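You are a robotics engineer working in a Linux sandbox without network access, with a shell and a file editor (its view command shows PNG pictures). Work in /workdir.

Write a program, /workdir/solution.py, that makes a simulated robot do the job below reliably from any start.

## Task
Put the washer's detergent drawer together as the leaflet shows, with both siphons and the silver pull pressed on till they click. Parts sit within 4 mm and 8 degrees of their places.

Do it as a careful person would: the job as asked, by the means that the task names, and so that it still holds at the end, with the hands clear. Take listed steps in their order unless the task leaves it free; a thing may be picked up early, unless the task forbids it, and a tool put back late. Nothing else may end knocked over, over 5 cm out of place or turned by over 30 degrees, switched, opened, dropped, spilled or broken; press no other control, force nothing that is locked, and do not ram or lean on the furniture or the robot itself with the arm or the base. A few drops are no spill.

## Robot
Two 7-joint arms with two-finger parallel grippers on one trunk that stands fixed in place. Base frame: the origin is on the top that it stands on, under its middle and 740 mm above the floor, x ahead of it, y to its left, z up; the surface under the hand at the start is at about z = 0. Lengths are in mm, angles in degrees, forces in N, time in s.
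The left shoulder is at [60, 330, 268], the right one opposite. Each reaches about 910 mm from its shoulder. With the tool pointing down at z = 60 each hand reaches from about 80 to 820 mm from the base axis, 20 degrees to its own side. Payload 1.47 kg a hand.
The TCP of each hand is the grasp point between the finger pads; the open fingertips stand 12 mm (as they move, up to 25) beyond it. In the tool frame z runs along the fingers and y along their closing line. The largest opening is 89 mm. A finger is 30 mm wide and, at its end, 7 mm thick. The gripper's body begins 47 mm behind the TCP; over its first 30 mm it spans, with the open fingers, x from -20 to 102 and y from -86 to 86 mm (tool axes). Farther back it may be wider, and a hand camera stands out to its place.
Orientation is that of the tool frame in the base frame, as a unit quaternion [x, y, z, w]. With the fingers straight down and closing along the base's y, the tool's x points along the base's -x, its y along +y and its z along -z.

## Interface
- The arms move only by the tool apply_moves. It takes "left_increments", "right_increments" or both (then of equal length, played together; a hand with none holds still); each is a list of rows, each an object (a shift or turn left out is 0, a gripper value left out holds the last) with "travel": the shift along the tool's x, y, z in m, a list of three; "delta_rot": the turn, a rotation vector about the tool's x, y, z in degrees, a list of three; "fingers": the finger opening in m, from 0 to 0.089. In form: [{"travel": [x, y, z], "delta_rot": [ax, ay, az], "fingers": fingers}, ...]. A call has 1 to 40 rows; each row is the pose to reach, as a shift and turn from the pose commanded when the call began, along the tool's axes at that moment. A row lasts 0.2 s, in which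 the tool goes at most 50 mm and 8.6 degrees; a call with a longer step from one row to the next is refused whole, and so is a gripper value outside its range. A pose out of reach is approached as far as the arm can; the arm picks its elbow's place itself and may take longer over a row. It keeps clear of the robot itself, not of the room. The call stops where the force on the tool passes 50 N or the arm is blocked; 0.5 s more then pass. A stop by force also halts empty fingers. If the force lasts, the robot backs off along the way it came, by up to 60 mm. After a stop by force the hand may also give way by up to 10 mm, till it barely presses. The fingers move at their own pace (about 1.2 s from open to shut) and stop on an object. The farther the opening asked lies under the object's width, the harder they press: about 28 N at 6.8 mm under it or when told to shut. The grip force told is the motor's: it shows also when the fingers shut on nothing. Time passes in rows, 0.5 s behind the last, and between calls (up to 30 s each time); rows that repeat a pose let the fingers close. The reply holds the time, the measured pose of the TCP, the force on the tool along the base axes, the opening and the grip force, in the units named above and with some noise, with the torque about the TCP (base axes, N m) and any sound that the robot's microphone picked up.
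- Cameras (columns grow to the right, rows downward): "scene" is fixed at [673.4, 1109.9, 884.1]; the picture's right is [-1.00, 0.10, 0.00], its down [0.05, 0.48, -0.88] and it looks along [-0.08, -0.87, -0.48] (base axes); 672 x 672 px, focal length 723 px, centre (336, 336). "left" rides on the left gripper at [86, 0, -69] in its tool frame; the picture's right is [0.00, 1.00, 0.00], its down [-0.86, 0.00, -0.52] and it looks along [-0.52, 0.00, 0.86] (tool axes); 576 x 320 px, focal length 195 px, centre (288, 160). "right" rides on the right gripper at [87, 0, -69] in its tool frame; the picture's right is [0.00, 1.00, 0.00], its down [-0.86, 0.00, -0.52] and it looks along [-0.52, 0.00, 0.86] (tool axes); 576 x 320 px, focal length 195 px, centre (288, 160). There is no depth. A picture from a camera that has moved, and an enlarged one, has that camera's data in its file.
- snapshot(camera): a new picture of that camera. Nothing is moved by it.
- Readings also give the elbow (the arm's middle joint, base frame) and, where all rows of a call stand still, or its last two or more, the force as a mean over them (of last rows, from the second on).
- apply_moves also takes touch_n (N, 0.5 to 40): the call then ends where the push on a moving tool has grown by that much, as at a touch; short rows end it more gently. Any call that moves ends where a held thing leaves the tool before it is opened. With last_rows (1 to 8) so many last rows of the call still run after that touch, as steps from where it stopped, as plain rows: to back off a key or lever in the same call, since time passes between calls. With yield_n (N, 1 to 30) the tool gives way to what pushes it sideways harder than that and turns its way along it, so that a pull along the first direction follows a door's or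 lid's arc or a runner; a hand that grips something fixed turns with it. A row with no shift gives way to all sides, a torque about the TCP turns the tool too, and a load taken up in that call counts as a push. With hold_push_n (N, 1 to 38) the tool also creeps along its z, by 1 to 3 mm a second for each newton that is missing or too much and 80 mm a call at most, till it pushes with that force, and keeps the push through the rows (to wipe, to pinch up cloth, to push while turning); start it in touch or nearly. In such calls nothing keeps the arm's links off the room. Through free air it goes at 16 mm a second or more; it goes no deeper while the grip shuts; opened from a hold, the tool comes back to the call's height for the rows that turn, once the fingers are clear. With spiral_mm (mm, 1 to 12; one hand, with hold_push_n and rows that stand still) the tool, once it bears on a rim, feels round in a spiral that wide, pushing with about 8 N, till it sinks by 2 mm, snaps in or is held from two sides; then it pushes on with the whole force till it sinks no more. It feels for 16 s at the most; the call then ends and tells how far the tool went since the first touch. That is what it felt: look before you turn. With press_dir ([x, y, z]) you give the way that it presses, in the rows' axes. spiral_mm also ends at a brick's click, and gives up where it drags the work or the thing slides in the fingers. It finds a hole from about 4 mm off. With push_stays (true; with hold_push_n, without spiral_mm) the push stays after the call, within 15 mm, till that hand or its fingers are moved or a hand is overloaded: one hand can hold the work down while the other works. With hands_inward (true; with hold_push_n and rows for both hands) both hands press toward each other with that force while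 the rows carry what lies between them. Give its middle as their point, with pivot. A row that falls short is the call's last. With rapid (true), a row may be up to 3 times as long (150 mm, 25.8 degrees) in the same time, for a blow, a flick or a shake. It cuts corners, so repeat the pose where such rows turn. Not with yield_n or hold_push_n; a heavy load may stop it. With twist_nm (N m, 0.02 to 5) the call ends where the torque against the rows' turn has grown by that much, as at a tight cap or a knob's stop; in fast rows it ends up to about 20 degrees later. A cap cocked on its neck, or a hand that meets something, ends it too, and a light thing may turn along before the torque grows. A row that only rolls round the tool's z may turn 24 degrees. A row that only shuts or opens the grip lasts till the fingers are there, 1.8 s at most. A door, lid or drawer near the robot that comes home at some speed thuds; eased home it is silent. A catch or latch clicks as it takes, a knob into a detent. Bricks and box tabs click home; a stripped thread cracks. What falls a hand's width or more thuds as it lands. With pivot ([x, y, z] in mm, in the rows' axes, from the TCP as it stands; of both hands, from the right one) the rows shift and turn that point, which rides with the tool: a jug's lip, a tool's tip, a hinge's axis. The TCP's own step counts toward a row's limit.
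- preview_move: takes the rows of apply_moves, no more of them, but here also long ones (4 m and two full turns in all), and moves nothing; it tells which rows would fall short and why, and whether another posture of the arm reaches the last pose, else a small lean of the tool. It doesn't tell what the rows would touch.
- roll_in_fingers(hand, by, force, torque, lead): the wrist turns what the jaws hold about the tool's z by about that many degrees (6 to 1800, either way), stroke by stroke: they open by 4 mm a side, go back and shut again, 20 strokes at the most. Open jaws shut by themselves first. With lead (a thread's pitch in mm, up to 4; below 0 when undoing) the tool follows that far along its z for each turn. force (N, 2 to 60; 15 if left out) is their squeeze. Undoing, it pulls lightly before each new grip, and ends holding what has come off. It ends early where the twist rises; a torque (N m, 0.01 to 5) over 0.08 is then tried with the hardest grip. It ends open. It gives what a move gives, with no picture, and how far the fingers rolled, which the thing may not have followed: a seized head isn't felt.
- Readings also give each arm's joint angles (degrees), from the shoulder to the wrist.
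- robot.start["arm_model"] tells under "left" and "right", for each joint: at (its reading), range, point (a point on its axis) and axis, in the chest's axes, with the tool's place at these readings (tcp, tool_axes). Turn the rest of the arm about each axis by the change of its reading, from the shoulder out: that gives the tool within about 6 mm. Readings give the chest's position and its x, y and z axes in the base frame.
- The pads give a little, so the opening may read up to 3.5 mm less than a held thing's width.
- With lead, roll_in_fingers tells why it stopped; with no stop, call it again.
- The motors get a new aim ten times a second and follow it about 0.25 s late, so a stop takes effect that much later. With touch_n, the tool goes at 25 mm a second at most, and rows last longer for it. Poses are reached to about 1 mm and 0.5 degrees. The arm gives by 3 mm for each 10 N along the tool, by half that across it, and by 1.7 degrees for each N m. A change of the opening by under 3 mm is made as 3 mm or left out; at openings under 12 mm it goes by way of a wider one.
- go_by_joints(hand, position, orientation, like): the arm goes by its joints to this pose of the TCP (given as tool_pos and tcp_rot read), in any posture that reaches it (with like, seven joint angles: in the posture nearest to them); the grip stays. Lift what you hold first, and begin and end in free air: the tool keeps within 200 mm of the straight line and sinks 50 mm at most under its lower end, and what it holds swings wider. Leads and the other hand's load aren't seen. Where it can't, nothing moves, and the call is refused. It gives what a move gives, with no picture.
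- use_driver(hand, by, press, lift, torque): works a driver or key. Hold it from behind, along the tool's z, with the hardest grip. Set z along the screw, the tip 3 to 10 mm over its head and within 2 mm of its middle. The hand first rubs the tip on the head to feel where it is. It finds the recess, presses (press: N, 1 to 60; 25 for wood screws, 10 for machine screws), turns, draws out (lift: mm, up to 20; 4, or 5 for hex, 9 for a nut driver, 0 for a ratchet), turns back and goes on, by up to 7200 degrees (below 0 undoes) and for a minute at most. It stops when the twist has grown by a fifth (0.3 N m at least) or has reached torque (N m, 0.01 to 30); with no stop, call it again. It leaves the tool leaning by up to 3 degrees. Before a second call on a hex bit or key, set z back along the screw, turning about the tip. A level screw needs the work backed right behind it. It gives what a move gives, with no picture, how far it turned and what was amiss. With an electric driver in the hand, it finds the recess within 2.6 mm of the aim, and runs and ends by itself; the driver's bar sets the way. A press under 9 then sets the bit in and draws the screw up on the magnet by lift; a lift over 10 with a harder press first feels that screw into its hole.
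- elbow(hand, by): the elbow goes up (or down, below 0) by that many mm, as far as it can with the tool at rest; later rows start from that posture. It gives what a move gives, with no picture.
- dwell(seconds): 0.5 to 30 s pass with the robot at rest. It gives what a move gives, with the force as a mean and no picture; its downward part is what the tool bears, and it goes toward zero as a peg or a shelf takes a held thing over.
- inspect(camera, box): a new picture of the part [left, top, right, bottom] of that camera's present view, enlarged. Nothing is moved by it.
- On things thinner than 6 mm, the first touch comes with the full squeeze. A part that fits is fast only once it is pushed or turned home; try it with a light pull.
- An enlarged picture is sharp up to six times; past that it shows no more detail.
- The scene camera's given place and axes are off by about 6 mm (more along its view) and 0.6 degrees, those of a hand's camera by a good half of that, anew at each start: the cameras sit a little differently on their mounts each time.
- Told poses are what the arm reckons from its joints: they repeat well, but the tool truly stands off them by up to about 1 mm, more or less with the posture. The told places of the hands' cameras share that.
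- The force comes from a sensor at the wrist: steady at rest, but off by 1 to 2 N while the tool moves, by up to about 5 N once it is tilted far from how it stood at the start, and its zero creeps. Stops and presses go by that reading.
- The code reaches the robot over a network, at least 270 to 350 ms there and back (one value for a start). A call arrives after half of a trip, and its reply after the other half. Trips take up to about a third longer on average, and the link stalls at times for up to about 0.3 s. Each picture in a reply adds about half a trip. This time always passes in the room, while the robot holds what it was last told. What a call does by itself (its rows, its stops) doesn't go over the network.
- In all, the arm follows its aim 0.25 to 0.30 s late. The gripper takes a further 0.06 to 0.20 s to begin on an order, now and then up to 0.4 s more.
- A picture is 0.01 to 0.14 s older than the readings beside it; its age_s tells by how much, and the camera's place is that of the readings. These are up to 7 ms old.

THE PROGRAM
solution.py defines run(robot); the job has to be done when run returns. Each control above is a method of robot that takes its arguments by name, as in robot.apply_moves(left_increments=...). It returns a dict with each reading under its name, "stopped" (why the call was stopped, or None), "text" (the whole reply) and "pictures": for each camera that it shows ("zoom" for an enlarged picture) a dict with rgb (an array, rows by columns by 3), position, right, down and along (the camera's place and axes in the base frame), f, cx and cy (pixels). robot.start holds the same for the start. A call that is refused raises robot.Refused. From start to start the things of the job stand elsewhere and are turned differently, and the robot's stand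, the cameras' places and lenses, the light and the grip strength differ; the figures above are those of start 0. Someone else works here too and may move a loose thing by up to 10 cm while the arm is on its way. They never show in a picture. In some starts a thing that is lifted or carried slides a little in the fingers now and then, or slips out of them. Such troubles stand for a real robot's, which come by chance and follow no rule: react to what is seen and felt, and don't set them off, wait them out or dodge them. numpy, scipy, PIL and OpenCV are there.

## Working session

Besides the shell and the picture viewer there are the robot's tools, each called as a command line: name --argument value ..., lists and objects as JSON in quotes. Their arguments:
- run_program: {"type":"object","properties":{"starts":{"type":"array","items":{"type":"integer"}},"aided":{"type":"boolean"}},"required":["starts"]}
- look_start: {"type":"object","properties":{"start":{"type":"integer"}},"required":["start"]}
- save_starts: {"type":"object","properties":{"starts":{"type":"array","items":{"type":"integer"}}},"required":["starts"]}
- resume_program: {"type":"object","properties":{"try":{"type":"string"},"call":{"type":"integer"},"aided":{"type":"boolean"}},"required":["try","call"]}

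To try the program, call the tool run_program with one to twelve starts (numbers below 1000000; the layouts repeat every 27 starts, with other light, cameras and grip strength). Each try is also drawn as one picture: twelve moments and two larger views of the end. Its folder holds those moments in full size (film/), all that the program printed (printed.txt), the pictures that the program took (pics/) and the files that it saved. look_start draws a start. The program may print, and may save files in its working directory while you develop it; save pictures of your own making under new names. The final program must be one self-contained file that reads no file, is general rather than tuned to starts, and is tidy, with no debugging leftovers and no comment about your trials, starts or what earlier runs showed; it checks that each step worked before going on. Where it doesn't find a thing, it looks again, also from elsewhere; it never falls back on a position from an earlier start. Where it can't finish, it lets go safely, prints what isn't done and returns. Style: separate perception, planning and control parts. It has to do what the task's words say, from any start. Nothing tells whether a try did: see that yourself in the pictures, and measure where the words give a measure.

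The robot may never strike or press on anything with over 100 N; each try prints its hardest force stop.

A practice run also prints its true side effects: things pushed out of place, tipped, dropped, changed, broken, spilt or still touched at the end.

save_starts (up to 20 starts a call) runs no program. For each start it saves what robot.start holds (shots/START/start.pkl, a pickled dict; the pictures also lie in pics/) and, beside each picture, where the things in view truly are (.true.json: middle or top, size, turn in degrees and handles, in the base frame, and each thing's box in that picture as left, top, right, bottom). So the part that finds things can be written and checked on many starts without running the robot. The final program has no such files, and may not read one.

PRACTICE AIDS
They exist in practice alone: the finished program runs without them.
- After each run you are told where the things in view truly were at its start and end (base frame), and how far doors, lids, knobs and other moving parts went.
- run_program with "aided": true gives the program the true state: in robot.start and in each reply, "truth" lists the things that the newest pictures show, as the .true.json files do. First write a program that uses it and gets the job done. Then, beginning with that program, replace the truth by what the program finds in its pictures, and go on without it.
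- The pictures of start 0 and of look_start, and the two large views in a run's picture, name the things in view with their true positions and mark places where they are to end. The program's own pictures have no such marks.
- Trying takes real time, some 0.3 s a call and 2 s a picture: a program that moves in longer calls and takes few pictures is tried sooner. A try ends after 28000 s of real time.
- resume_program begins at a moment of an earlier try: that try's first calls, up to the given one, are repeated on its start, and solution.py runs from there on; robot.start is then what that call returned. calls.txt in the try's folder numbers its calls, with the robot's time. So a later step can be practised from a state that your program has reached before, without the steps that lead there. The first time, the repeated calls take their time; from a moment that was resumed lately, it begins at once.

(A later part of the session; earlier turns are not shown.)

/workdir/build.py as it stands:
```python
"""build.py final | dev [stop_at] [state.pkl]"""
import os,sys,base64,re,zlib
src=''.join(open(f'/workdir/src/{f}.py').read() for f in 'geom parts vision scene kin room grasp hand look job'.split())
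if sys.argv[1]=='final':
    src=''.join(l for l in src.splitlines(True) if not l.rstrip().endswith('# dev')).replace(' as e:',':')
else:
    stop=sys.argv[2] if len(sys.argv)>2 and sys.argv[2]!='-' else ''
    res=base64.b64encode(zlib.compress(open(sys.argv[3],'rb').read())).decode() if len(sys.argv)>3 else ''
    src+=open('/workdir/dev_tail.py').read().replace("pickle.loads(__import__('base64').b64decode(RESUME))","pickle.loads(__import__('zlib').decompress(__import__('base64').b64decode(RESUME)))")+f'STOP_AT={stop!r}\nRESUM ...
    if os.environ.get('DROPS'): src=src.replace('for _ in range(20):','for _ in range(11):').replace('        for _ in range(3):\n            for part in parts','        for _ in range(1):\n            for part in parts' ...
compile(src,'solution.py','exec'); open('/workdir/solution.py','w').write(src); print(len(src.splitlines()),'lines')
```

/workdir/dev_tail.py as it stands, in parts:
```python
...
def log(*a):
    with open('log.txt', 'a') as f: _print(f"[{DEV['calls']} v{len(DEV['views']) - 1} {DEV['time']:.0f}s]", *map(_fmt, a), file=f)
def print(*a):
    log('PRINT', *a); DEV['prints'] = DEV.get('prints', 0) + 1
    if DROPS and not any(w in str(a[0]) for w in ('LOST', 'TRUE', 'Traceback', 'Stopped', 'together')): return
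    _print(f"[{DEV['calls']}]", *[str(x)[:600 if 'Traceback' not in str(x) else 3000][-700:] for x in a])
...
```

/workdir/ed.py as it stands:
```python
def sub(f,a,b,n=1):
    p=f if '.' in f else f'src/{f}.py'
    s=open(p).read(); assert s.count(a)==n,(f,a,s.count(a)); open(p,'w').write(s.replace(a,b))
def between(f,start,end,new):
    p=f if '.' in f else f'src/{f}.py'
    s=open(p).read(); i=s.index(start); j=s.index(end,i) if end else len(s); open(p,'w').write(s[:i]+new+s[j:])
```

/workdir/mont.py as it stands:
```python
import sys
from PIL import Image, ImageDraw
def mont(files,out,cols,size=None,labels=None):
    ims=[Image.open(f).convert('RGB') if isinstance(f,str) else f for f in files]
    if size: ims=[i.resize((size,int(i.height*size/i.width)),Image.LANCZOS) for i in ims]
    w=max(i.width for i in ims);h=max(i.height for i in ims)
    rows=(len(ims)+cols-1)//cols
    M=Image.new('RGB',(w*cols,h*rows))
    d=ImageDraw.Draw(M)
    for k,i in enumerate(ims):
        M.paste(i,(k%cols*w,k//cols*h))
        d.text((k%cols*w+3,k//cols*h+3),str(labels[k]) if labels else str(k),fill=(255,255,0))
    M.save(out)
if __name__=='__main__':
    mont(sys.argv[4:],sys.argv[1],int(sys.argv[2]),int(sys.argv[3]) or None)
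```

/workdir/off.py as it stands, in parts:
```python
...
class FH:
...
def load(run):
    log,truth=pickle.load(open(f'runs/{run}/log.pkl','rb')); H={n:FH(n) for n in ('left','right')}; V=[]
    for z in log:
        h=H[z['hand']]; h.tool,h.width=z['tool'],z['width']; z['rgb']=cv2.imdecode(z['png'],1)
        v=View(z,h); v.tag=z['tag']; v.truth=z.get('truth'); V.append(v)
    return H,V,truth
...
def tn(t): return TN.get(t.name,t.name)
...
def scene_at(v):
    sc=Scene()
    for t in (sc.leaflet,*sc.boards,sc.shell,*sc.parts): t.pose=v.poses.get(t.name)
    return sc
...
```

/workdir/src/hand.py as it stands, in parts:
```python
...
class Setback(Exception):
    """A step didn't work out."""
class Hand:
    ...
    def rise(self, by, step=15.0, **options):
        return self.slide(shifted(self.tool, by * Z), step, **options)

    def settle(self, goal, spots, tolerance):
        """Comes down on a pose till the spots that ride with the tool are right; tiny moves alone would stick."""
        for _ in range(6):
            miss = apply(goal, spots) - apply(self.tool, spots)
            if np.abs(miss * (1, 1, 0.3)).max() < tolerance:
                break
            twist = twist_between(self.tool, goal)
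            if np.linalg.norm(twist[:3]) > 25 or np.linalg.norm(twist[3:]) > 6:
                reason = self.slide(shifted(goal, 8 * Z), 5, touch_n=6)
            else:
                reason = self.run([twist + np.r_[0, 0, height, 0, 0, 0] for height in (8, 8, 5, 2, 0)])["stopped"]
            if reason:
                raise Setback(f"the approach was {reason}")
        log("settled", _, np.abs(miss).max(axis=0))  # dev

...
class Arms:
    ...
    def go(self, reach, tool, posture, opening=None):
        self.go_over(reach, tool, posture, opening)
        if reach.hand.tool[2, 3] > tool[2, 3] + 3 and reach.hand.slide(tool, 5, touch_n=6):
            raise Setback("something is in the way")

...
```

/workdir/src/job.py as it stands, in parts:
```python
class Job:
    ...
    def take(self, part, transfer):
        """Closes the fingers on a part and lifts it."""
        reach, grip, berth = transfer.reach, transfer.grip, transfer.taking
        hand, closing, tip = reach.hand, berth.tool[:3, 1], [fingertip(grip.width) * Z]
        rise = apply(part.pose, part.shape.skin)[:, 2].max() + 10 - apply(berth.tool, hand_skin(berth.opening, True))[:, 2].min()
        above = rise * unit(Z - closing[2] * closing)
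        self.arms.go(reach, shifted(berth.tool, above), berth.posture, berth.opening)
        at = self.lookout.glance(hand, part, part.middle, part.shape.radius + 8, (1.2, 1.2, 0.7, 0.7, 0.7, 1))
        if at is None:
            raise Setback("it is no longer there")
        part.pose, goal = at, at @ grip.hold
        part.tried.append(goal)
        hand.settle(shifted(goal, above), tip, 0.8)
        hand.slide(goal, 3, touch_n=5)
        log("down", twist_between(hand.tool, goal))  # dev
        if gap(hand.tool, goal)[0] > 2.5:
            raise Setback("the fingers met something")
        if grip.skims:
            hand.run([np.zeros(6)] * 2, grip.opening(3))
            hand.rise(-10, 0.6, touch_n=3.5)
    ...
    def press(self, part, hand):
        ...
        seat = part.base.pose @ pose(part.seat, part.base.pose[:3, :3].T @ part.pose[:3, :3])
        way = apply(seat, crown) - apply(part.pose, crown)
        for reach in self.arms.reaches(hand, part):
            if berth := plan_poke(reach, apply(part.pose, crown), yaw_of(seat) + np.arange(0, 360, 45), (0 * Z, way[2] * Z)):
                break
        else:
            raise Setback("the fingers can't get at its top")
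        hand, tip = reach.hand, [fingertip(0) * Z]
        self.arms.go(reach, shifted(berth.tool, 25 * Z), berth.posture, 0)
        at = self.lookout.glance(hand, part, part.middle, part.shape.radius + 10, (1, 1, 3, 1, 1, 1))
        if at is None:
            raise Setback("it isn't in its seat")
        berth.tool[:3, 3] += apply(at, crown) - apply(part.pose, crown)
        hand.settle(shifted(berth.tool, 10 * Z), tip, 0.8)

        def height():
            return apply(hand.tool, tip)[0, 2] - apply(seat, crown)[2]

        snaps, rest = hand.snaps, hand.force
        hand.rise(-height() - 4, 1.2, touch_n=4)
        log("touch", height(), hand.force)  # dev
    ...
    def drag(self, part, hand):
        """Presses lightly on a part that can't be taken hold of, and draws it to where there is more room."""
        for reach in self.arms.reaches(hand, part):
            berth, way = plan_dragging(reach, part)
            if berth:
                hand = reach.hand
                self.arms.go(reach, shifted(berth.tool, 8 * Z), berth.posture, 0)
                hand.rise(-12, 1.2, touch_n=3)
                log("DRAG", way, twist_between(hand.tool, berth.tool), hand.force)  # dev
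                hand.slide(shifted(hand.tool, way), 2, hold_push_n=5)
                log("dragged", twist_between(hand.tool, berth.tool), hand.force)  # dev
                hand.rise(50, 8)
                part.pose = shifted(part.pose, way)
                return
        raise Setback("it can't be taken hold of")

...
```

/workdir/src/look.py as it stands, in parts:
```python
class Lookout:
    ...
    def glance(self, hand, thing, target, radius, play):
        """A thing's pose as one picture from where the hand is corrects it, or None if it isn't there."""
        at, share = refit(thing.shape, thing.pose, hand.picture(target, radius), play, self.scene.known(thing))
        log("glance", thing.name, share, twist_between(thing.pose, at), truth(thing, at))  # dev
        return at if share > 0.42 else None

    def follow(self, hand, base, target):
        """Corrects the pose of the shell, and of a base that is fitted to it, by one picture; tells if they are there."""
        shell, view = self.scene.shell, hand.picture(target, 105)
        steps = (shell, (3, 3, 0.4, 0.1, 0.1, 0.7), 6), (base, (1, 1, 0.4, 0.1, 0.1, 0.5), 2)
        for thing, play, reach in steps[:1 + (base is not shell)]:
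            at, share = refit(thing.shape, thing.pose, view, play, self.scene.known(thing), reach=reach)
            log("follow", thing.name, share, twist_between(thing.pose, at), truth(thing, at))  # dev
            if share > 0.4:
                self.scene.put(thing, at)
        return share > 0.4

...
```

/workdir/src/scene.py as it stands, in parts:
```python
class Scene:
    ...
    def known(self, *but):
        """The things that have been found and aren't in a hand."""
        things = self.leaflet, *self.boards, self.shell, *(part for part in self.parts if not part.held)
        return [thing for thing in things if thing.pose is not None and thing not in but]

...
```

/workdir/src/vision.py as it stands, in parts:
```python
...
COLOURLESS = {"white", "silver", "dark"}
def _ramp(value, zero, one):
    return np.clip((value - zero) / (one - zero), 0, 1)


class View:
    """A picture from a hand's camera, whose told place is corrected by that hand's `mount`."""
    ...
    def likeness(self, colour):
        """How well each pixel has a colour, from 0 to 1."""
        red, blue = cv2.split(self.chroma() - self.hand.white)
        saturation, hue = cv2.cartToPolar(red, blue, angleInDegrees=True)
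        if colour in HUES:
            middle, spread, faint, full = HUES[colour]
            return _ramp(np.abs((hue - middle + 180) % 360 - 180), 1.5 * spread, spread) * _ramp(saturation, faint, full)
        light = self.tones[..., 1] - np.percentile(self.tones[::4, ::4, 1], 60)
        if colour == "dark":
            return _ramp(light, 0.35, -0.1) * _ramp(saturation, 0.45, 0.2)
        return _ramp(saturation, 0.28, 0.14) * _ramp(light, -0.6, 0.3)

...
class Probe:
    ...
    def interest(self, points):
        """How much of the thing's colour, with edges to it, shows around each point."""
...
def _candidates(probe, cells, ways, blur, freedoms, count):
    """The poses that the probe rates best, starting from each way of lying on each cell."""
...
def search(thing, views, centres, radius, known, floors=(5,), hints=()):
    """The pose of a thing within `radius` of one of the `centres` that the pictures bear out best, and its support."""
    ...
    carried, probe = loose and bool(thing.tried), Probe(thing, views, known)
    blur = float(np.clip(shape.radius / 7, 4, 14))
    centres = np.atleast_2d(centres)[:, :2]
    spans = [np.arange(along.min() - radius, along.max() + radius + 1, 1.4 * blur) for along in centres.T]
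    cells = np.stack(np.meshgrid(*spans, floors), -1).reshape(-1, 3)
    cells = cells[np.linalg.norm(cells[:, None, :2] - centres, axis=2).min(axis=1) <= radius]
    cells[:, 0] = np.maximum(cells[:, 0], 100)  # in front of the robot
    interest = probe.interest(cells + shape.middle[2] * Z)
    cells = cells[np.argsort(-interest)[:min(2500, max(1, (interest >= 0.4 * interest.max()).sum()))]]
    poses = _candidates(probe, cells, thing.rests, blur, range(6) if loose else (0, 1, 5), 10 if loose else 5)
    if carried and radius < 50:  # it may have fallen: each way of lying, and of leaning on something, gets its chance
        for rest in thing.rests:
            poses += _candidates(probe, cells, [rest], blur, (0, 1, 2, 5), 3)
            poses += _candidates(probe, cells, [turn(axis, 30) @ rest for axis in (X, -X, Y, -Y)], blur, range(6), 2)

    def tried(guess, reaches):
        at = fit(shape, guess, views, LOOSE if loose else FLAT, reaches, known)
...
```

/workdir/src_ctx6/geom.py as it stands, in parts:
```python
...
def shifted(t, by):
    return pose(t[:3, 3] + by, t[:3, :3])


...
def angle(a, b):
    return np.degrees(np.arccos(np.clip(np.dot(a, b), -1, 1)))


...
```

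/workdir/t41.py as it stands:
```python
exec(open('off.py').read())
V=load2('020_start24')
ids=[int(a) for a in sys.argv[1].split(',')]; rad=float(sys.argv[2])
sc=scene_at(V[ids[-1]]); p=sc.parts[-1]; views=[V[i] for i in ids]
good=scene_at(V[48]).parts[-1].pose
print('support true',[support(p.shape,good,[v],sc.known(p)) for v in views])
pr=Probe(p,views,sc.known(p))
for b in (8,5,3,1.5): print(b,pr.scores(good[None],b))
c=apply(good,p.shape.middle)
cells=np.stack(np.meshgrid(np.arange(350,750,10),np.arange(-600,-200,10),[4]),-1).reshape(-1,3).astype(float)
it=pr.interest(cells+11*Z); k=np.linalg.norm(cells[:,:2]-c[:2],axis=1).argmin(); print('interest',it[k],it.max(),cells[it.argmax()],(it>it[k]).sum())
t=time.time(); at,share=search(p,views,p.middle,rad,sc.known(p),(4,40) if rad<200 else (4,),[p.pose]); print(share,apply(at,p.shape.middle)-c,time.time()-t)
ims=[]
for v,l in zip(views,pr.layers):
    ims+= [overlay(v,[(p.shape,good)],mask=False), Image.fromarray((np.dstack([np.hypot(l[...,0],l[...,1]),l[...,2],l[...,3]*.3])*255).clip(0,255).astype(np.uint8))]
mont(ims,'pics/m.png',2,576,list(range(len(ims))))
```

View /workdir/pics/m.png

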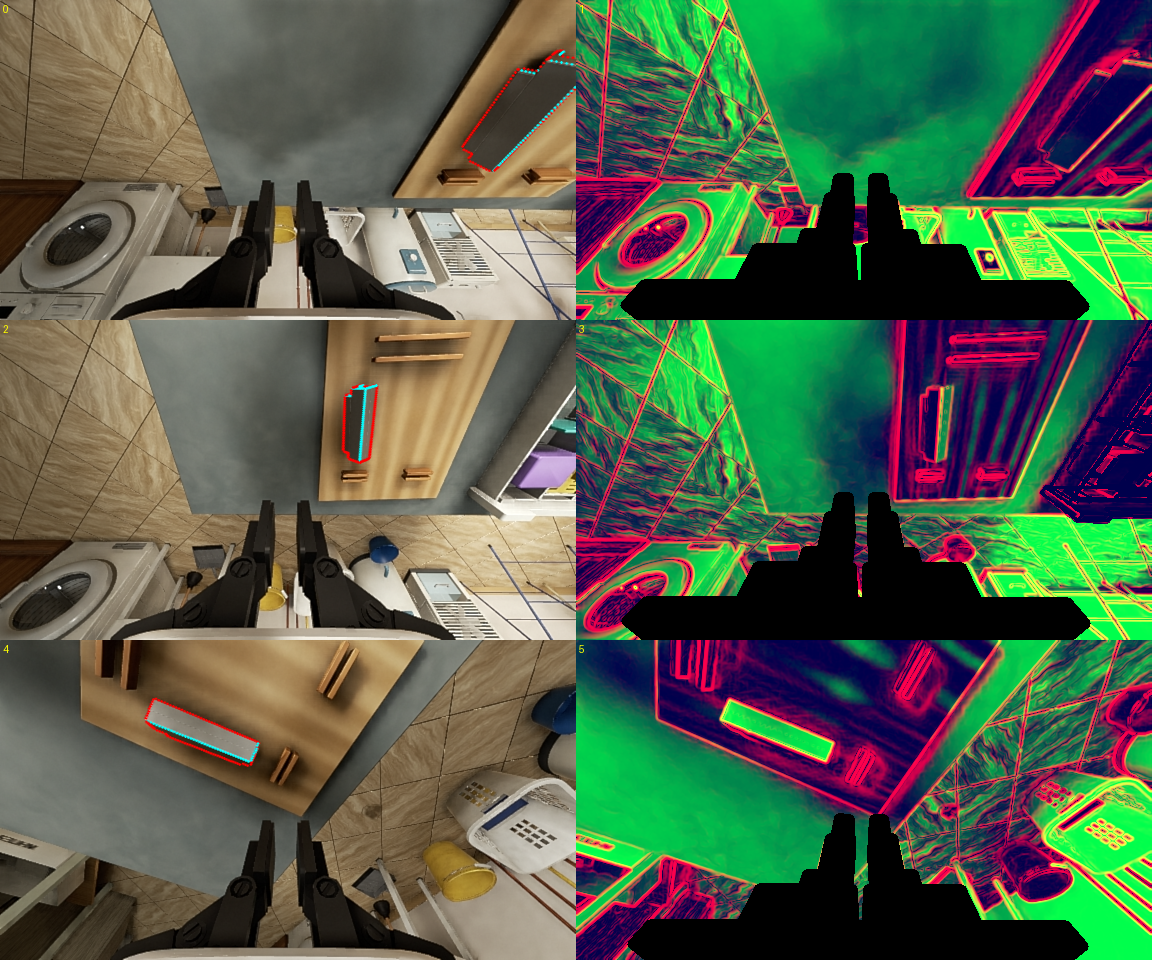

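```bash
cd /workdir && cat > /tmp/e.py <<'E'
exec(open('ed.py').read())
sub('vision','''        return _ramp(saturation, 0.28, 0.14) * _ramp(light, -0.6, 0.3)''','''        return _ramp(saturation, 0.28, 0.14) * (1 if colour == "silver" else _ramp(light, -0.6, 0.3))''')
sub('vision','''    cells = cells[np.argsort(-interest)[:min(2500, max(1, (interest >= 0.4 * interest.max()).sum()))]]''',
'''    promising = (interest >= (0.2 if thing.colour in COLOURLESS else 0.4) * interest.max()).sum()
    cells = cells[np.argsort(-interest)[:min(2500, promising)]]''')
E
cat ed.py; python /tmp/e.py; OMP_NUM_THREADS=1 python t41.py 10,11,12 170; cat t24b.py; cat t34.py
```

```text
def sub(f,a,b,n=1):
    p=f if '.' in f else f'src/{f}.py'
    s=open(p).read(); assert s.count(a)==n,(f,a,s.count(a)); open(p,'w').write(s.replace(a,b))
def between(f,start,end,new):
    p=f if '.' in f else f'src/{f}.py'
    s=open(p).read(); i=s.index(start); j=s.index(end,i) if end else len(s); open(p,'w').write(s[:i]+new+s[j:])
support true [(np.float64(0.4624242756650997), np.float64(131.5)), (np.float64(0.704079031602456), np.float64(155.0)), (np.float64(0.7591318127784689), np.float64(144.5))]
8 [0.48]
5 [0.52]
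3 [0.51]
1.5 [0.45]
interest 0.12457254528999329 0.2463971174076829 [ 740. -310.    4.] 370
0.6812789510110582 [-0.14  0.01 -0.02] 2.683056354522705
import sys
src=open('off.py').read()
exec(src.replace("src/",sys.argv[1]+"/"))
for run in sorted(glob.glob('runs/017_start*'))[int(sys.argv[2])::2]:
    V=load2(run[5:]); k=[i for i,v in enumerate(V) if v and 'gel cup' in v.poses][0]
    views=[v for v in V[9:k] if v and v.f<300 and 'leaflet' in v.poses]
    for v in views:
        w=[w for w in V[k:] if w.hand.name==v.hand.name][0]; v.hand.mount,v.hand.white=w.hand.mount,w.hand.white
    sc=scene_at(V[k]); out=[]; t0=time.time()
    for p in sc.parts: p.pose=None
    for p in sorted(sc.parts,key=lambda p:(p.colour in COLOURLESS,p.colour!="white")):
        at,sh=search(p,views,p.board.middle,240,sc.known(),(4,)); p.pose=at
        d=np.linalg.norm(p.middle-V[k].truth[tn(p)]['centre']); dt=abs(angle(at[:3,2],Z)-V[k].truth[tn(p)]['tilt'])
        out.append(f"{p.colour[:3]}{sh:.2f}"+(f"!{d:.0f}/{dt:.0f}" if d>5 or dt>10 else ''))
    print(run[9:],*out,round(time.time()-t0),flush=True)
"""t34.py half(0|1|-) [filter] : close-look regression on fallen parts"""
exec(open('off.py').read())
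def log(*a):
    if len(sys.argv)>3: print(a[1],np.round(a[2],1).tolist())
S=pickle.load(open('sets/fallen.pkl','rb')); half=sys.argv[1]; flt=sys.argv[2] if len(sys.argv)>2 else ''
def mk(z):
    h=FH(z['hand']); h.tool,h.width,h.mount,h.white=z['tool'],z['width'],z['mount'],z['white']; z=dict(z,rgb=cv2.imdecode(z['png'],1)); v=View(z,h); v.poses=z['poses']; return v
ok=n=0; t0=time.time(); low=[]
for k,c in enumerate(S):
    if (half!='-' and k%2!=int(half)) or not any(f in f"{c['run']}:{c['v']} {c['name']}" for f in flt.split(',')): continue
    V=[mk(z) for z in c['views']]; sc=scene_at(V[-1]); p=next(p for p in sc.parts if p.name==c['name']); p.tried=[np.eye(4)]; tr=c['truth']
    if np.linalg.norm((p.middle-tr['centre'])[:2])>55: continue
    at,share=search(p,V,p.middle,38,sc.known(p),(4,40),[p.pose])
    if p.mark: at,sure=right_way_round(p,at,V,sc.known(p))
    def judge(at):
        d=np.linalg.norm(apply(at,p.shape.middle)-tr['centre']); tilt=angle(at[:3,2],Z); dy=(yaw_of(at)-tr['yaw']+180/p.twins)%(360/p.twins)-180/p.twins
        return d<3.6 and abs(tilt-tr['tilt'])<7 and (p.twins>2 or abs(dy)<8 or abs(at[2,0])>0.9), f"d={d:.1f} tilt {tilt:.0f}/{tr['tilt']:.0f} dyaw {dy:.0f}"
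    if p.mark and not sure: low.append('?'+p.name[:4])
    good,txt=judge(at); txt+=f' sure {sure}' if p.mark else ''; n+=1; ok+=good
    if not good or flt:
        alt=next(((i,r) for i,r in enumerate(DEBUG) if judge(r[1])[0]),None); bad=next(((i,r) for i,r in enumerate(DEBUG) if not judge(r[1])[0]),None)
        print(c['run'][4:],c['v'],p.name,'OK' if good else 'BAD',txt,f'share {share:.2f} rank {DEBUG[0][0]:.2f}','| true',alt and f'#{alt[0]} {alt[1][0]:.2f} {alt[1][2]:.2f}','| false',bad and f'{bad[1][0]:.2f} {bad[1][2]:.2f}',flush=True)
    elif share<0.6: low.append(f'{p.name[:6]}{share:.2f}')
print(ok,'of',n,f'{time.time()-t0:.0f}s','low',*low)
```

```bash
cd /workdir && cat > /tmp/e.py <<'E'
exec(open('ed.py').read())
between('job','''                self.arms.go(reach, shifted(berth.tool, 8 * Z), berth.posture, 0)
                hand.rise(-12''','''                log("DRAG"''','''                self.arms.go(reach, shifted(berth.tool, 25 * Z), berth.posture, 0)
                self.lookout.confirm(hand, part)
                if not hand.rise(-30, 1.2, touch_n=3):
                    raise Setback("the fingers missed it")
''')
sub('job','''        at = self.lookout.glance(hand, part, part.middle, part.shape.radius + 8, (1.2, 1.2, 0.7, 0.7, 0.7, 1))
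        if at is None:
            raise Setback("it is no longer there")
        part.pose, goal = at, at @ grip.hold
''','''        self.lookout.confirm(hand, part)
        goal = part.pose @ grip.hold
''')
sub('look','''    def follow(self, hand, base, target):''','''    def confirm(self, hand, part):
        """Makes sure that a part still lies under the hand that has come for it."""
        at = self.glance(hand, part, part.middle, part.shape.radius + 8, (1.2, 1.2, 0.7, 0.7, 0.7, 1))
        if at is None:
            raise Setback("it is no longer there")
        part.pose = at

    def follow(self, hand, base, target):''')
sub('hand','''for height in (8, 8, 5, 2, 0)])["stopped"]''','''for height in (8, 8, 5, 2, 0)], touch_n=10)["stopped"]''')
E
python /tmp/e.py; export OMP_NUM_THREADS=1 OPENBLAS_NUM_THREADS=1; (python t24b.py src 0 > o1.txt 2>&1 &) ; python t24b.py src 1 > o2.txt 2>&1; sleep 20; cat o1.txt o2.txt
```

```text
start0 pin0.56 blu0.56 gre0.63 ora0.66 tea0.60 yel0.59 pur0.66 whi0.58 dar0.56 sil0.35!116/27 54
start17 pin0.66 blu0.42 gre0.67 ora0.63 tea0.62 yel0.66 pur0.65 whi0.62 dar0.53 sil0.61 43
start20 pin0.56 blu0.59 gre0.64 ora0.57 tea0.61 yel0.43 pur0.61 whi0.68 dar0.62 sil0.63 43
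start6 pin0.57 blu0.57 gre0.55 ora0.55 tea0.50 yel0.53 pur0.54 whi0.59 dar0.49 sil0.41!1/11 45
start13 pin0.52 blu0.57 gre0.60 ora0.58 tea0.58 yel0.67 pur0.60 whi0.61 dar0.52 sil0.65 43
start2 pin0.61 blu0.73 gre0.70 ora0.69 tea0.68 yel0.57!7/117 pur0.69 whi0.65 dar0.54 sil0.52 49
start25 pin0.67 blu0.57 gre0.70 ora0.61 tea0.67 yel0.45!7/11 pur0.64 whi0.64 dar0.54 sil0.33!253/178 45
start9 pin0.53 blu0.58 gre0.60 ora0.61 tea0.68 yel0.44!8/6 pur0.57 whi0.56 dar0.56 sil0.62 48
```

```bash
cd /workdir && export OMP_NUM_THREADS=1 OPENBLAS_NUM_THREADS=1; (python t24b.py src_ctx6 0 > o1.txt 2>&1 &) ; python t24b.py src_ctx6 1 > o2.txt 2>&1; sleep 15; cat o1.txt o2.txt
```

```text
start0 pin0.56 blu0.56 gre0.63 ora0.66 tea0.60 yel0.57 pur0.61 whi0.58 dar0.56 sil0.54 44
start17 pin0.66 blu0.42 gre0.67 ora0.63 tea0.62 yel0.66 pur0.67 whi0.62 dar0.53 sil0.61 37
start20 pin0.56 blu0.59 gre0.64 ora0.57 tea0.61 yel0.43 pur0.59 whi0.68 dar0.61 sil0.63 38
start6 pin0.57 blu0.57 gre0.55 ora0.54 tea0.50 yel0.53 pur0.58 whi0.59 dar0.49 sil0.41!2/11 38
start13 pin0.52 blu0.57 gre0.60 ora0.58 tea0.58 yel0.67 pur0.58 whi0.61 dar0.52 sil0.65 37
start2 pin0.61 blu0.73 gre0.70 ora0.69 tea0.68 yel0.57!7/117 pur0.74 whi0.65 dar0.54 sil0.52 42
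start25 pin0.67 blu0.57 gre0.70 ora0.61 tea0.67 yel0.45!7/11 pur0.63 whi0.64 dar0.54 sil0.57 39
start9 pin0.53 blu0.58 gre0.60 ora0.61 tea0.68 yel0.44!8/6 pur0.57 whi0.56 dar0.57 sil0.62 39
```

```bash
cd /workdir && cat > /tmp/e.py <<'E'
exec(open('ed.py').read())
sub('vision','''(1 if colour == "silver" else _ramp(light, -0.6, 0.3))''','''_ramp(light, -0.6, 0.3)''')
E
python /tmp/e.py; export OMP_NUM_THREADS=1 OPENBLAS_NUM_THREADS=1; python t41.py 10,11,12 170
cat > t42.py <<'E'
"""pull-only survey regression over all aided runs: t42.py half"""
import sys
exec(open('off.py').read())
if len(sys.argv)>2: exec(open(sys.argv[2]).read())
for run in sorted(glob.glob('runs/01[789]_start*'))[int(sys.argv[1])::2]:
    cache=f'sets/survey_{run[5:]}.pkl'
    if not os.path.exists(cache):
        L,T=pickle.load(open(f'{run}/log.pkl','rb')); ks=[i for i,z in enumerate(L) if 'gel cup' in z['poses']]
        if not ks: continue
        k=ks[0]; Z_=[z for z in L[9:k] if z['f']<300 and 'leaflet' in z['poses']]
        for z in Z_:
            w=[w for w in L[k:] if w['hand']==z['hand']]
            if w: z['mount'],z['white']=w[0]['mount'],w[0]['white']
        pickle.dump((Z_,L[k]['poses'],L[k]['truth']),open(cache,'wb'))
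    Z_,poses,tr=pickle.load(open(cache,'rb'))
    def mk(z):
        h=FH(z['hand']); h.tool,h.width,h.mount,h.white=z['tool'],z['width'],z['mount'],z['white']; z=dict(z,rgb=cv2.imdecode(z['png'],1)); v=View(z,h); v.poses=poses; return v
    views=[mk(z) for z in Z_]; sc=scene_at(views[0]); p=sc.parts[-1]; p.pose=None; t0=time.time()
    at,sh=search(p,views,p.board.middle,240,sc.known(),(4,)); p.pose=at
    d=np.linalg.norm(p.middle-tr[tn(p)]['centre']); dt=abs(angle(at[:3,2],Z)-tr[tn(p)]['tilt'])
    print(run[5:].replace('_start','/'),f"{sh:.2f}"+(f"!{d:.0f}/{dt:.0f}" if d>5 or dt>12 else ''),f'({time.time()-t0:.0f}s)',end='  ',flush=True)
print()
E
(python t42.py 0 > o1.txt 2>&1 &) ; python t42.py 1 > o2.txt 2>&1; sleep 10; cat o1.txt o2.txt
```

```text
support true [(np.float64(0.4624242756650997), np.float64(131.5)), (np.float64(0.704079031602456), np.float64(155.0)), (np.float64(0.7591318127784689), np.float64(144.5))]
8 [0.4]
5 [0.43]
3 [0.42]
1.5 [0.37]
interest 0.0571766442486218 0.18295549494879587 [ 730. -220.    4.] 422
0.6810859925909936 [-0.16  0.01 -0.01] 2.8134701251983643
017/0 0.34!115/35 (13s)  017/17 0.61 (8s)  017/20 0.63 (6s)  017/6 0.41 (10s)  018/13 0.65 (8s)  018/19 0.48!4/86 (11s)  018/8 0.28!194/91 (10s)  019/10 0.49 (9s)  019/24 0.53!9/51 (6s)  019/5 0.60 (12s)  
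017/13 0.65 (11s)  017/2 0.52 (11s)  017/25 0.42!9/1 (6s)  017/9 0.62 (10s)  018/17 0.54 (8s)  018/20 0.56 (6s)  018/6 0.40!6/87 (6s)  018/9 0.60 (8s)  019/4 0.36!1/178 (10s)  019/7 0.56 (7s)  
```

```bash
cd /workdir && cat > /tmp/e.py <<'E'
exec(open('ed.py').read())
between('vision','''    promising = (interest''','''    if carried and radius''','''    order = np.argsort(-interest)
    ends = [min(most, (interest >= share * interest.max()).sum()) for share, most in ((0.4, 2500), (0.2, 5000))]
    cells, faint = cells[order[:ends[0]]], cells[order[ends[0]:ends[1]]]
    poses = _candidates(probe, cells, thing.rests, blur, range(6) if loose else (0, 1, 5), 10 if loose else 5)
    if thing.colour == "silver" and len(faint):  # a mirror may show dark
        poses += _candidates(probe, faint, thing.rests, blur, range(6), 10)
''')
E
python /tmp/e.py; export OMP_NUM_THREADS=1 OPENBLAS_NUM_THREADS=1; python t41.py 10,11,12 170 | tail -1
(python t42.py 0 > o1.txt 2>&1 &) ; python t42.py 1 > o2.txt 2>&1; sleep 10; cat o1.txt o2.txt
```

```text
0.6810859925909936 [-0.16  0.01 -0.01] 2.6793675422668457
017/0 0.54 (12s)  017/17 0.61 (9s)  017/20 0.63 (7s)  017/6 0.41 (11s)  018/13 0.65 (8s)  018/19 0.48!4/86 (11s)  018/8 0.46 (10s)  019/10 0.50 (10s)  019/24 0.64 (7s)  019/5 0.60 (12s)  
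017/13 0.65 (10s)  017/2 0.52 (12s)  017/25 0.49 (8s)  017/9 0.62 (10s)  018/17 0.54 (10s)  018/20 0.56 (7s)  018/6 0.40!6/87 (7s)  018/9 0.60 (8s)  019/4 0.53 (11s)  019/7 0.56 (8s)  
```

```bash
cd /workdir && cp -r src src_ctx7a && python build.py dev
```

```text
2451 lines
```

run_program --starts '[29,33,36,44,46,47,11,12,14,16]' --aided true

```text
start 29: the program ran to its end; ended at 1243 s after 617 calls; force stops 0; side effects: none; picture: runs/021_start29/film.png
truly, at the start (base frame, mm): detergent drawer shell middle [547.0, 29.0, 20.0], turned 109.0 degrees; teal flap middle [605.0, -170.0, 35.0], turned 90.0 degrees; dark sieve middle [605.0, -270.0, 35.0], turned 90.0 degrees; orange flap middle [615.0, 245.0, 35.0], turned 90.0 degrees; gel cup middle [445.0, 245.0, 32.0], turned 90.0 degrees; slotted cover middle [415.0, 353.0, 24.0], turned -43.0 degrees; release catch middle [699.0, 355.0, 7.0], turned -77.0 degrees; drawer front panel middle [530.0, -221.0, 43.0], turned 91.0 degrees; blue siphon middle [538.0, 279.0, 18.0], turned -112.0 degrees; pink siphon middle [519.0, 212.0, 19.0], turned -169.0 degrees; silver drawer pull middle [675.0, -265.0, 16.0], turned -95.0 degrees; insert board middle [530.0, 295.0, 11.0], turned 90.0 degrees; detergent drawer leaflet middle [218.0, 24.0, 133.0], turned 92.0 degrees
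truly, at the end (base frame, mm): detergent drawer shell middle [547.0, 29.0, 20.0], turned 109.0 degrees; teal flap middle [561.0, -18.0, 31.0], turned 109.0 degrees; dark sieve middle [497.0, -40.0, 31.0], turned 109.0 degrees; orange flap middle [552.0, 94.0, 31.0], turned 109.0 degrees; gel cup middle [618.0, 1.0, 28.0], turned -71.0 degrees; slotted cover middle [600.0, 57.0, 44.0], turned -71.0 degrees; release catch middle [521.0, 31.0, 28.0], turned -71.0 degrees; drawer front panel middle [660.0, 69.0, 36.0], turned 109.0 degrees; blue siphon middle [470.0, 14.0, 32.0], turned 92.0 degrees; pink siphon middle [476.0, 68.0, 32.0], turned -142.0 degrees; silver drawer pull middle [669.0, 72.0, 60.0], turned 109.0 degrees
[526] The silver pull: the other hand can't take it over.
[617] The drawer is put together.
[617] TRUE worst 2.6 mm silver pull, 2 deg; off: [] real 1786s

start 33: the program ran to its end; ended at 1139 s after 567 calls; force stops 0; side effects: none; picture: runs/021_start33/film.png
truly, at the start (base frame, mm): detergent drawer shell middle [555.0, -35.0, 20.0], turned 91.0 degrees; teal flap middle [596.0, -265.0, 35.0], turned 90.0 degrees; dark sieve middle [596.0, -365.0, 35.0], turned 90.0 degrees; orange flap middle [615.0, 145.0, 35.0], turned 90.0 degrees; gel cup middle [445.0, 145.0, 32.0], turned 90.0 degrees; slotted cover middle [418.0, 245.0, 25.0], turned -11.0 degrees; release catch middle [639.0, 167.0, 32.0], turned -93.0 degrees; drawer front panel middle [396.0, -438.0, 35.0], turned 154.0 degrees; blue siphon middle [549.0, 198.0, 18.0], turned -142.0 degrees; pink siphon middle [589.0, 250.0, 20.0], turned 69.0 degrees; silver drawer pull middle [674.0, -338.0, 16.0], turned -95.0 degrees; insert board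 middle [530.0, 195.0, 11.0], turned 90.0 degrees; detergent drawer leaflet middle [216.0, 51.0, 133.0], turned 89.0 degrees
truly, at the end (base frame, mm): detergent drawer shell middle [555.0, -36.0, 20.0], turned 92.0 degrees; teal flap middle [554.0, -86.0, 31.0], turned 91.0 degrees; dark sieve middle [486.0, -88.0, 31.0], turned 91.0 degrees; orange flap middle [578.0, 25.0, 31.0], turned 91.0 degrees; gel cup middle [614.0, -85.0, 28.0], turned 91.0 degrees; slotted cover middle [612.0, -24.0, 44.0], turned -88.0 degrees; release catch middle [529.0, -26.0, 28.0], turned -88.0 degrees; drawer front panel middle [674.0, -32.0, 36.0], turned 92.0 degrees; blue siphon middle [476.0, -28.0, 32.0], turned 91.0 degrees; pink siphon middle [498.0, 23.0, 32.0], turned 89.0 degrees; silver drawer pull middle [683.0, -32.0, 60.0], turned 92.0 degrees; panel board middle [520.0, -315.0, 11.0], turned 90.0 degrees
[362] The gel cup: the arm finds no way there.
[475] The silver pull: it is no longer there.
[564] The drawer is put together.
[564] TRUE worst 1.3 mm gel cup, 2 deg; off: [] real 1757s

start 36: the program ran to its end; ended at 1143 s after 579 calls; force stops 0; side effects: none; picture: runs/021_start36/film.png
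truly, at the start (base frame, mm): detergent drawer shell middle [568.0, -64.0, 20.0], turned 164.0 degrees; teal flap middle [605.0, -270.0, 35.0], turned 90.0 degrees; dark sieve middle [605.0, -370.0, 35.0], turned 90.0 degrees; orange flap middle [615.0, 145.0, 35.0], turned 90.0 degrees; gel cup middle [445.0, 145.0, 32.0], turned 90.0 degrees; slotted cover middle [437.0, 240.0, 27.0], turned 18.0 degrees; release catch middle [690.0, 323.0, 7.0], turned 126.0 degrees; drawer front panel middle [388.0, -434.0, 35.0], turned 134.0 degrees; blue siphon middle [612.0, 215.0, 18.0], turned -149.0 degrees; pink siphon middle [577.0, 148.0, 20.0], turned 61.0 degrees; silver drawer pull middle [544.0, -288.0, 19.0], turned -91.0 degrees; panel board middle [530.0, -320.0, 11.0], turned 90.0 degrees; detergent drawer leaflet middle [201.0, -40.0, 133.0], turned 78.0 degrees; insert board middle [530.0, 195.0, 11.0], turned 90.0 degrees
truly, at the end (base frame, mm): detergent drawer shell middle [571.0, -65.0, 20.0], turned 165.0 degrees; teal flap middle [620.0, -80.0, 31.0], turned 165.0 degrees; dark sieve middle [601.0, -147.0, 31.0], turned 164.0 degrees; orange flap middle [520.0, -25.0, 31.0], turned -15.0 degrees; gel cup middle [635.0, -23.0, 28.0], turned 165.0 degrees; slotted cover middle [577.0, -7.0, 44.0], turned -16.0 degrees; release catch middle [555.0, -87.0, 28.0], turned -15.0 degrees; drawer front panel middle [603.0, 49.0, 36.0], turned 165.0 degrees; blue siphon middle [541.0, -138.0, 32.0], turned 54.0 degrees; pink siphon middle [499.0, -102.0, 32.0], turned -109.0 degrees; silver drawer pull middle [606.0, 59.0, 60.0], turned 165.0 degrees; detergent drawer leaflet middle [201.0, -40.0, 133.0], turned 79.0 degrees; panel board middle [530.0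, -320.0, 11.0], turned 90.0 degrees
[579] The drawer is put together.
[579] TRUE worst 2.6 mm silver pull, 2 deg; off: [] real 1739s

start 44: the program ran to its end; ended at 1074 s after 535 calls; force stops 0; side effects: none; picture: runs/021_start44/film.png
truly, at the start (base frame, mm): detergent drawer shell middle [512.0, 27.0, 20.0], turned 94.0 degrees; teal flap middle [555.0, -170.0, 35.0], turned 90.0 degrees; dark sieve middle [555.0, -270.0, 35.0], turned 90.0 degrees; orange flap middle [566.0, 241.0, 35.0], turned 90.0 degrees; gel cup middle [455.0, 216.0, 32.0], turned 62.0 degrees; slotted cover middle [491.0, 319.0, 19.0], turned -4.0 degrees; release catch middle [541.0, 314.0, 32.0], turned -77.0 degrees; drawer front panel middle [423.0, -261.0, 43.0], turned 88.0 degrees; blue siphon middle [597.0, 266.0, 18.0], turned 73.0 degrees; pink siphon middle [612.0, 354.0, 18.0], turned -89.0 degrees; silver drawer pull middle [637.0, -227.0, 10.0], turned 72.0 degrees; insert board middle [481.0, 291.0, 11.0], turned 90.0 degrees
truly, at the end (base frame, mm): detergent drawer shell middle [511.0, 28.0, 20.0], turned 94.0 degrees; teal flap middle [512.0, -22.0, 31.0], turned 94.0 degrees; dark sieve middle [445.0, -27.0, 31.0], turned 94.0 degrees; orange flap middle [532.0, 89.0, 31.0], turned 94.0 degrees; gel cup middle [573.0, -17.0, 28.0], turned -86.0 degrees; slotted cover middle [568.0, 41.0, 44.0], turned -86.0 degrees; release catch middle [486.0, 36.0, 28.0], turned -86.0 degrees; drawer front panel middle [630.0, 36.0, 36.0], turned 94.0 degrees; blue siphon middle [433.0, 32.0, 32.0], turned 70.0 degrees; pink siphon middle [452.0, 84.0, 32.0], turned -121.0 degrees; silver drawer pull middle [640.0, 37.0, 60.0],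 turned 94.0 degrees; panel board middle [480.0, -220.0, 11.0], turned 90.0 degrees; insert board middle [481.0, 291.0, 11.0], turned 90.0 degrees; detergent drawer leaflet middle [173.0, -46.0, 133.0], turned 92.0 degrees
[535] The drawer is put together.
[535] TRUE worst 2.4 mm silver pull, 2 deg; off: [] real 1634s

start 46: the program ran to its end; ended at 1079 s after 539 calls; force stops 0; side effects: none; picture: runs/021_start46/film.png
truly, at the start (base frame, mm): detergent drawer shell middle [569.0, 144.0, 20.0], turned 78.0 degrees; teal flap middle [602.0, -65.0, 35.0], turned 90.0 degrees; dark sieve middle [601.0, -165.0, 35.0], turned 90.0 degrees; orange flap middle [596.0, 344.0, 35.0], turned 88.0 degrees; gel cup middle [441.0, 335.0, 32.0], turned 122.0 degrees; slotted cover middle [432.0, 437.0, 27.0], turned 60.0 degrees; release catch middle [610.0, 426.0, 32.0], turned -125.0 degrees; drawer front panel middle [428.0, -114.0, 43.0], turned 90.0 degrees; blue siphon middle [516.0, 391.0, 18.0], turned 32.0 degrees; pink siphon middle [557.0, 331.0, 20.0], turned 117.0 degrees; silver drawer pull middle [682.0, -56.0, 16.0], turned -102.0 degrees; detergent drawer leaflet middle [205.0, 40.0, 133.0], turned 85.0 degrees; insert board middle [514.0, 397.0, 11.0], turned 88.0 degrees; panel board middle [527.0, -115.0, 11.0], turned 90.0 degrees
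truly, at the end (base frame, mm): detergent drawer shell middle [570.0, 144.0, 20.0], turned 78.0 degrees; teal flap middle [558.0, 95.0, 31.0], turned 78.0 degrees; dark sieve middle [492.0, 109.0, 31.0], turned -102.0 degrees; orange flap middle [607.0, 199.0, 31.0], turned 79.0 degrees; gel cup middle [618.0, 82.0, 28.0], turned -102.0 degrees; slotted cover middle [630.0, 142.0, 44.0], turned 78.0 degrees; release catch middle [548.0, 159.0, 28.0], turned -102.0 degrees; drawer front panel middle [687.0, 121.0, 36.0], turned 78.0 degrees; blue siphon middle [496.0, 170.0, 32.0], turned 157.0 degrees; pink siphon middle [529.0, 214.0, 32.0], turned 65.0 degrees; silver drawer pull middle [697.0, 119.0, 60.0], turned 78.0 degrees; insert board middle [514.0, 397.0, 11.0], turned 87.0 degrees
[539] The drawer is put together.
[539] TRUE worst 3.2 mm silver pull, 2 deg; off: [] real 1684s

start 47: the program ran to its end; ended at 317 s after 131 calls; force stops 0; side effects: none; picture: runs/021_start47/film.png
truly, at the start (base frame, mm): detergent drawer shell middle [536.0, -267.0, 20.0], turned 92.0 degrees; teal flap middle [338.0, -315.0, 35.0], turned 6.0 degrees; dark sieve middle [239.0, -326.0, 35.0], turned 6.0 degrees; orange flap middle [738.0, -305.0, 35.0], turned 1.0 degrees; gel cup middle [734.0, -135.0, 32.0], turned 1.0 degrees; slotted cover middle [828.0, -127.0, 26.0], turned 108.0 degrees; release catch middle [698.0, -338.0, 32.0], turned -107.0 degrees; drawer front panel middle [269.0, -148.0, 43.0], turned 6.0 degrees; blue siphon middle [797.0, -187.0, 18.0], turned -152.0 degrees; pink siphon middle [728.0, -265.0, 20.0], turned 43.0 degrees; silver drawer pull middle [165.0, -248.0, 18.0], turned 52.0 degrees; detergent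 drawer leaflet middle [495.0, 102.0, 133.0], turned -19.0 degrees; insert board middle [786.0, -218.0, 11.0], turned 1.0 degrees; panel board middle [280.0, -246.0, 11.0], turned 6.0 degrees
truly, at the end (base frame, mm): detergent drawer shell middle [536.0, -267.0, 20.0], turned 92.0 degrees; teal flap middle [338.0, -315.0, 35.0], turned 6.0 degrees; dark sieve middle [239.0, -326.0, 35.0], turned 6.0 degrees; orange flap middle [738.0, -305.0, 35.0], turned 1.0 degrees; gel cup middle [734.0, -135.0, 32.0], turned 1.0 degrees; slotted cover middle [828.0, -127.0, 26.0], turned 108.0 degrees; release catch middle [698.0, -338.0, 32.0], turned -107.0 degrees; drawer front panel middle [269.0, -148.0, 43.0], turned 6.0 degrees; blue siphon middle [797.0, -187.0, 18.0], turned -152.0 degrees; pink siphon middle [728.0, -265.0, 20.0], turned 43.0 degrees; silver drawer pull middle [165.0, -248.0, 18.0], turned 52.0 degrees; panel board middle [280.0, -246.0, 11.0], turned 6.0 degrees; detergent drawer leaflet middle [495.0, 102.0, 133.0], turned -19.0 degrees
[130] Stopped: the left camera doesn't show the shell well.
[131] Not fitted: pink siphon, blue siphon, release catch, orange flap, teal flap, dark sieve, slotted cover, gel cup, front panel, silver pull.
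[131] TRUE worst 499.8 mm silver pull, 89 deg; off: ['pink siphon', 'blue siphon', 'release catch', 'orange flap', 'teal flap', 'dark sieve', 'slotted cover', 'gel cup', 'front panel', 'silver pull'] real 609s

start 11: the program ran to its end; ended at 1056 s after 550 calls; force stops 0; side effects: none; picture: runs/021_start11/film.png
truly, at the start (base frame, mm): detergent drawer shell middle [519.0, -75.0, 20.0], turned 88.0 degrees; teal flap middle [621.0, -268.0, 35.0], turned 94.0 degrees; dark sieve middle [627.0, -367.0, 35.0], turned 94.0 degrees; orange flap middle [615.0, 145.0, 35.0], turned 90.0 degrees; gel cup middle [514.0, 116.0, 32.0], turned 0.0 degrees; slotted cover middle [473.0, 240.0, 27.0], turned -84.0 degrees; release catch middle [560.0, 201.0, 32.0], turned -11.0 degrees; drawer front panel middle [450.0, -329.0, 43.0], turned 94.0 degrees; blue siphon middle [498.0, 174.0, 18.0], turned 41.0 degrees; pink siphon middle [450.0, 172.0, 20.0], turned -52.0 degrees; silver drawer pull middle [521.0, -241.0, 19.0], turned 114.0 degrees; panel board middle [549.0, -323.0, 11.0], turned 94.0 degrees; detergent drawer leaflet middle [219.0, 23.0, 133.0], turned 82.0 degrees; insert board middle [530.0, 195.0, 11.0], turned 90.0 degrees
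truly, at the end (base frame, mm): detergent drawer shell middle [519.0, -73.0, 20.0], turned 88.0 degrees; teal flap middle [516.0, -122.0, 31.0], turned 88.0 degrees; dark sieve middle [447.0, -120.0, 31.0], turned 88.0 degrees; orange flap middle [546.0, -13.0, 31.0], turned 88.0 degrees; gel cup middle [576.0, -125.0, 28.0], turned 88.0 degrees; slotted cover middle [578.0, -65.0, 44.0], turned -92.0 degrees; release catch middle [494.0, -62.0, 28.0], turned 89.0 degrees; drawer front panel middle [638.0, -77.0, 36.0], turned 88.0 degrees; blue siphon middle [441.0, -60.0, 32.0], turned -163.0 degrees; pink siphon middle [466.0, -11.0, 32.0], turned 83.0 degrees; silver drawer pull middle [647.0, -77.0, 60.0], turned 88.0 degrees
[550] The drawer is put together.
[550] TRUE worst 1.3 mm silver pull, 1 deg; off: [] real 1559s

start 12: the program ran to its end; ended at 938 s after 509 calls; force stops 0; side effects: none; picture: runs/021_start12/film.png
truly, at the start (base frame, mm): detergent drawer shell middle [526.0, 29.0, 20.0], turned 101.0 degrees; teal flap middle [614.0, -149.0, 35.0], turned 92.0 degrees; dark sieve middle [618.0, -249.0, 35.0], turned 92.0 degrees; orange flap middle [609.0, 230.0, 35.0], turned 88.0 degrees; gel cup middle [477.0, 222.0, 32.0], turned -32.0 degrees; slotted cover middle [456.0, 305.0, 25.0], turned 86.0 degrees; release catch middle [643.0, 246.0, 32.0], turned -31.0 degrees; drawer front panel middle [426.0, -208.0, 43.0], turned -86.0 degrees; blue siphon middle [574.0, 266.0, 18.0], turned -19.0 degrees; pink siphon middle [622.0, 317.0, 20.0], turned -15.0 degrees; silver drawer pull middle [538.0, -230.0, 19.0], turned 167.0 degrees; panel board middle [541.0, -202.0, 11.0], turned 92.0 degrees; detergent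 drawer leaflet middle [215.0, -20.0, 133.0], turned 95.0 degrees; insert board middle [527.0, 284.0, 11.0], turned 88.0 degrees
truly, at the end (base frame, mm): detergent drawer shell middle [527.0, 27.0, 20.0], turned 101.0 degrees; teal flap middle [535.0, -23.0, 31.0], turned 101.0 degrees; dark sieve middle [468.0, -36.0, 31.0], turned 101.0 degrees; orange flap middle [541.0, 90.0, 31.0], turned 101.0 degrees; gel cup middle [594.0, -11.0, 28.0], turned -80.0 degrees; slotted cover middle [583.0, 47.0, 44.0], turned 100.0 degrees; release catch middle [501.0, 32.0, 28.0], turned -80.0 degrees; drawer front panel middle [645.0, 48.0, 36.0], turned 101.0 degrees; blue siphon middle [449.0, 22.0, 32.0], turned 52.0 degrees; pink siphon middle [462.0, 76.0, 32.0], turned 17.0 degrees; silver drawer pull middle [654.0, 50.0, 60.0], turned 101.0 degrees
[509] The drawer is put together.
[509] TRUE worst 2.7 mm silver pull, 2 deg; off: [] real 1479s

start 14: the program ran to its end; ended at 1318 s after 714 calls; force stops 0; side effects: none; picture: runs/021_start14/film.png
truly, at the start (base frame, mm): detergent drawer shell middle [537.0, 95.0, 20.0], turned 89.0 degrees; teal flap middle [620.0, -118.0, 35.0], turned 93.0 degrees; dark sieve middle [626.0, -218.0, 35.0], turned 93.0 degrees; orange flap middle [615.0, 295.0, 35.0], turned 90.0 degrees; gel cup middle [445.0, 295.0, 32.0], turned 90.0 degrees; slotted cover middle [415.0, 388.0, 24.0], turned -118.0 degrees; release catch middle [502.0, 302.0, 32.0], turned 139.0 degrees; drawer front panel middle [563.0, -114.0, 43.0], turned -70.0 degrees; blue siphon middle [650.0, 234.0, 15.0], turned -97.0 degrees; pink siphon middle [561.0, 269.0, 20.0], turned -56.0 degrees; silver drawer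 pull middle [565.0, -267.0, 19.0], turned 44.0 degrees; detergent drawer leaflet middle [230.0, 2.0, 133.0], turned 73.0 degrees; insert board middle [530.0, 345.0, 11.0], turned 90.0 degrees; panel board middle [548.0, -172.0, 11.0], turned 93.0 degrees
truly, at the end (base frame, mm): detergent drawer shell middle [545.0, 91.0, 20.0], turned 89.0 degrees; teal flap middle [543.0, 41.0, 31.0], turned 89.0 degrees; dark sieve middle [475.0, 41.0, 31.0], turned -91.0 degrees; orange flap middle [571.0, 151.0, 31.0], turned 89.0 degrees; gel cup middle [603.0, 41.0, 28.0], turned -91.0 degrees; slotted cover middle [603.0, 100.0, 44.0], turned 89.0 degrees; release catch middle [521.0, 101.0, 28.0], turned -90.0 degrees; drawer front panel middle [665.0, 90.0, 36.0], turned 89.0 degrees; blue siphon middle [468.0, 102.0, 32.0], turned -91.0 degrees; pink siphon middle [491.0, 152.0, 32.0], turned -94.0 degrees; silver drawer pull middle [674.0, 90.0, 60.0], turned 89.0 degrees; insert board middle [530.0, 345.0, 11.0], turned 90.0 degrees
[645] The silver pull: the front panel has moved.
[657] The silver pull: the front panel has moved.
[714] The drawer is put together.
[714] TRUE worst 2.4 mm silver pull, 2 deg; off: [] real 1869s

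start 16: the program ran to its end; ended at 1001 s after 525 calls; force stops 0; side effects: none; picture: runs/021_start16/film.png
truly, at the start (base frame, mm): detergent drawer shell middle [529.0, 21.0, 20.0], turned -102.0 degrees; teal flap middle [574.0, -214.0, 35.0], turned 83.0 degrees; dark sieve middle [561.0, -313.0, 35.0], turned 83.0 degrees; orange flap middle [565.0, 195.0, 35.0], turned 90.0 degrees; gel cup middle [395.0, 195.0, 32.0], turned 90.0 degrees; slotted cover middle [405.0, 295.0, 27.0], turned 90.0 degrees; release catch middle [649.0, 257.0, 7.0], turned -126.0 degrees; drawer front panel middle [451.0, -338.0, 43.0], turned 24.0 degrees; blue siphon middle [557.0, 246.0, 18.0], turned -150.0 degrees; pink siphon middle [492.0, 270.0, 20.0], turned -138.0 degrees; silver drawer pull middle [523.0, -205.0, 19.0], turned -124.0 degrees; detergent drawer leaflet middle [185.0, -36.0, 133.0], turned 94.0 degrees; insert board middle [480.0, 245.0, 11.0], turned 90.0 degrees; panel board middle [493.0, -254.0, 11.0], turned 83.0 degrees
truly, at the end (base frame, mm): detergent drawer shell middle [530.0, 20.0, 20.0], turned -103.0 degrees; teal flap middle [544.0, 68.0, 31.0], turned 78.0 degrees; dark sieve middle [610.0, 54.0, 31.0], turned 78.0 degrees; orange flap middle [493.0, -32.0, 31.0], turned 78.0 degrees; gel cup middle [485.0, 82.0, 28.0], turned 78.0 degrees; slotted cover middle [471.0, 23.0, 44.0], turned 78.0 degrees; release catch middle [552.0, 5.0, 28.0], turned -102.0 degrees; drawer front panel middle [414.0, 47.0, 36.0], turned -103.0 degrees; blue siphon middle [604.0, -6.0, 32.0], turned 88.0 degrees; pink siphon middle [571.0, -50.0, 32.0], turned 85.0 degrees; silver drawer pull middle [405.0, 49.0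, 60.0], turned -103.0 degrees; panel board middle [493.0, -254.0, 11.0], turned 83.0 degrees
[440] The silver pull: it is no longer there.
[464] The silver pull: the front panel has moved.
[481] The silver pull: the front panel has moved.
[525] The drawer is put together.
[525] TRUE worst 1.5 mm blue siphon, 2 deg; off: [] real 1547s
```

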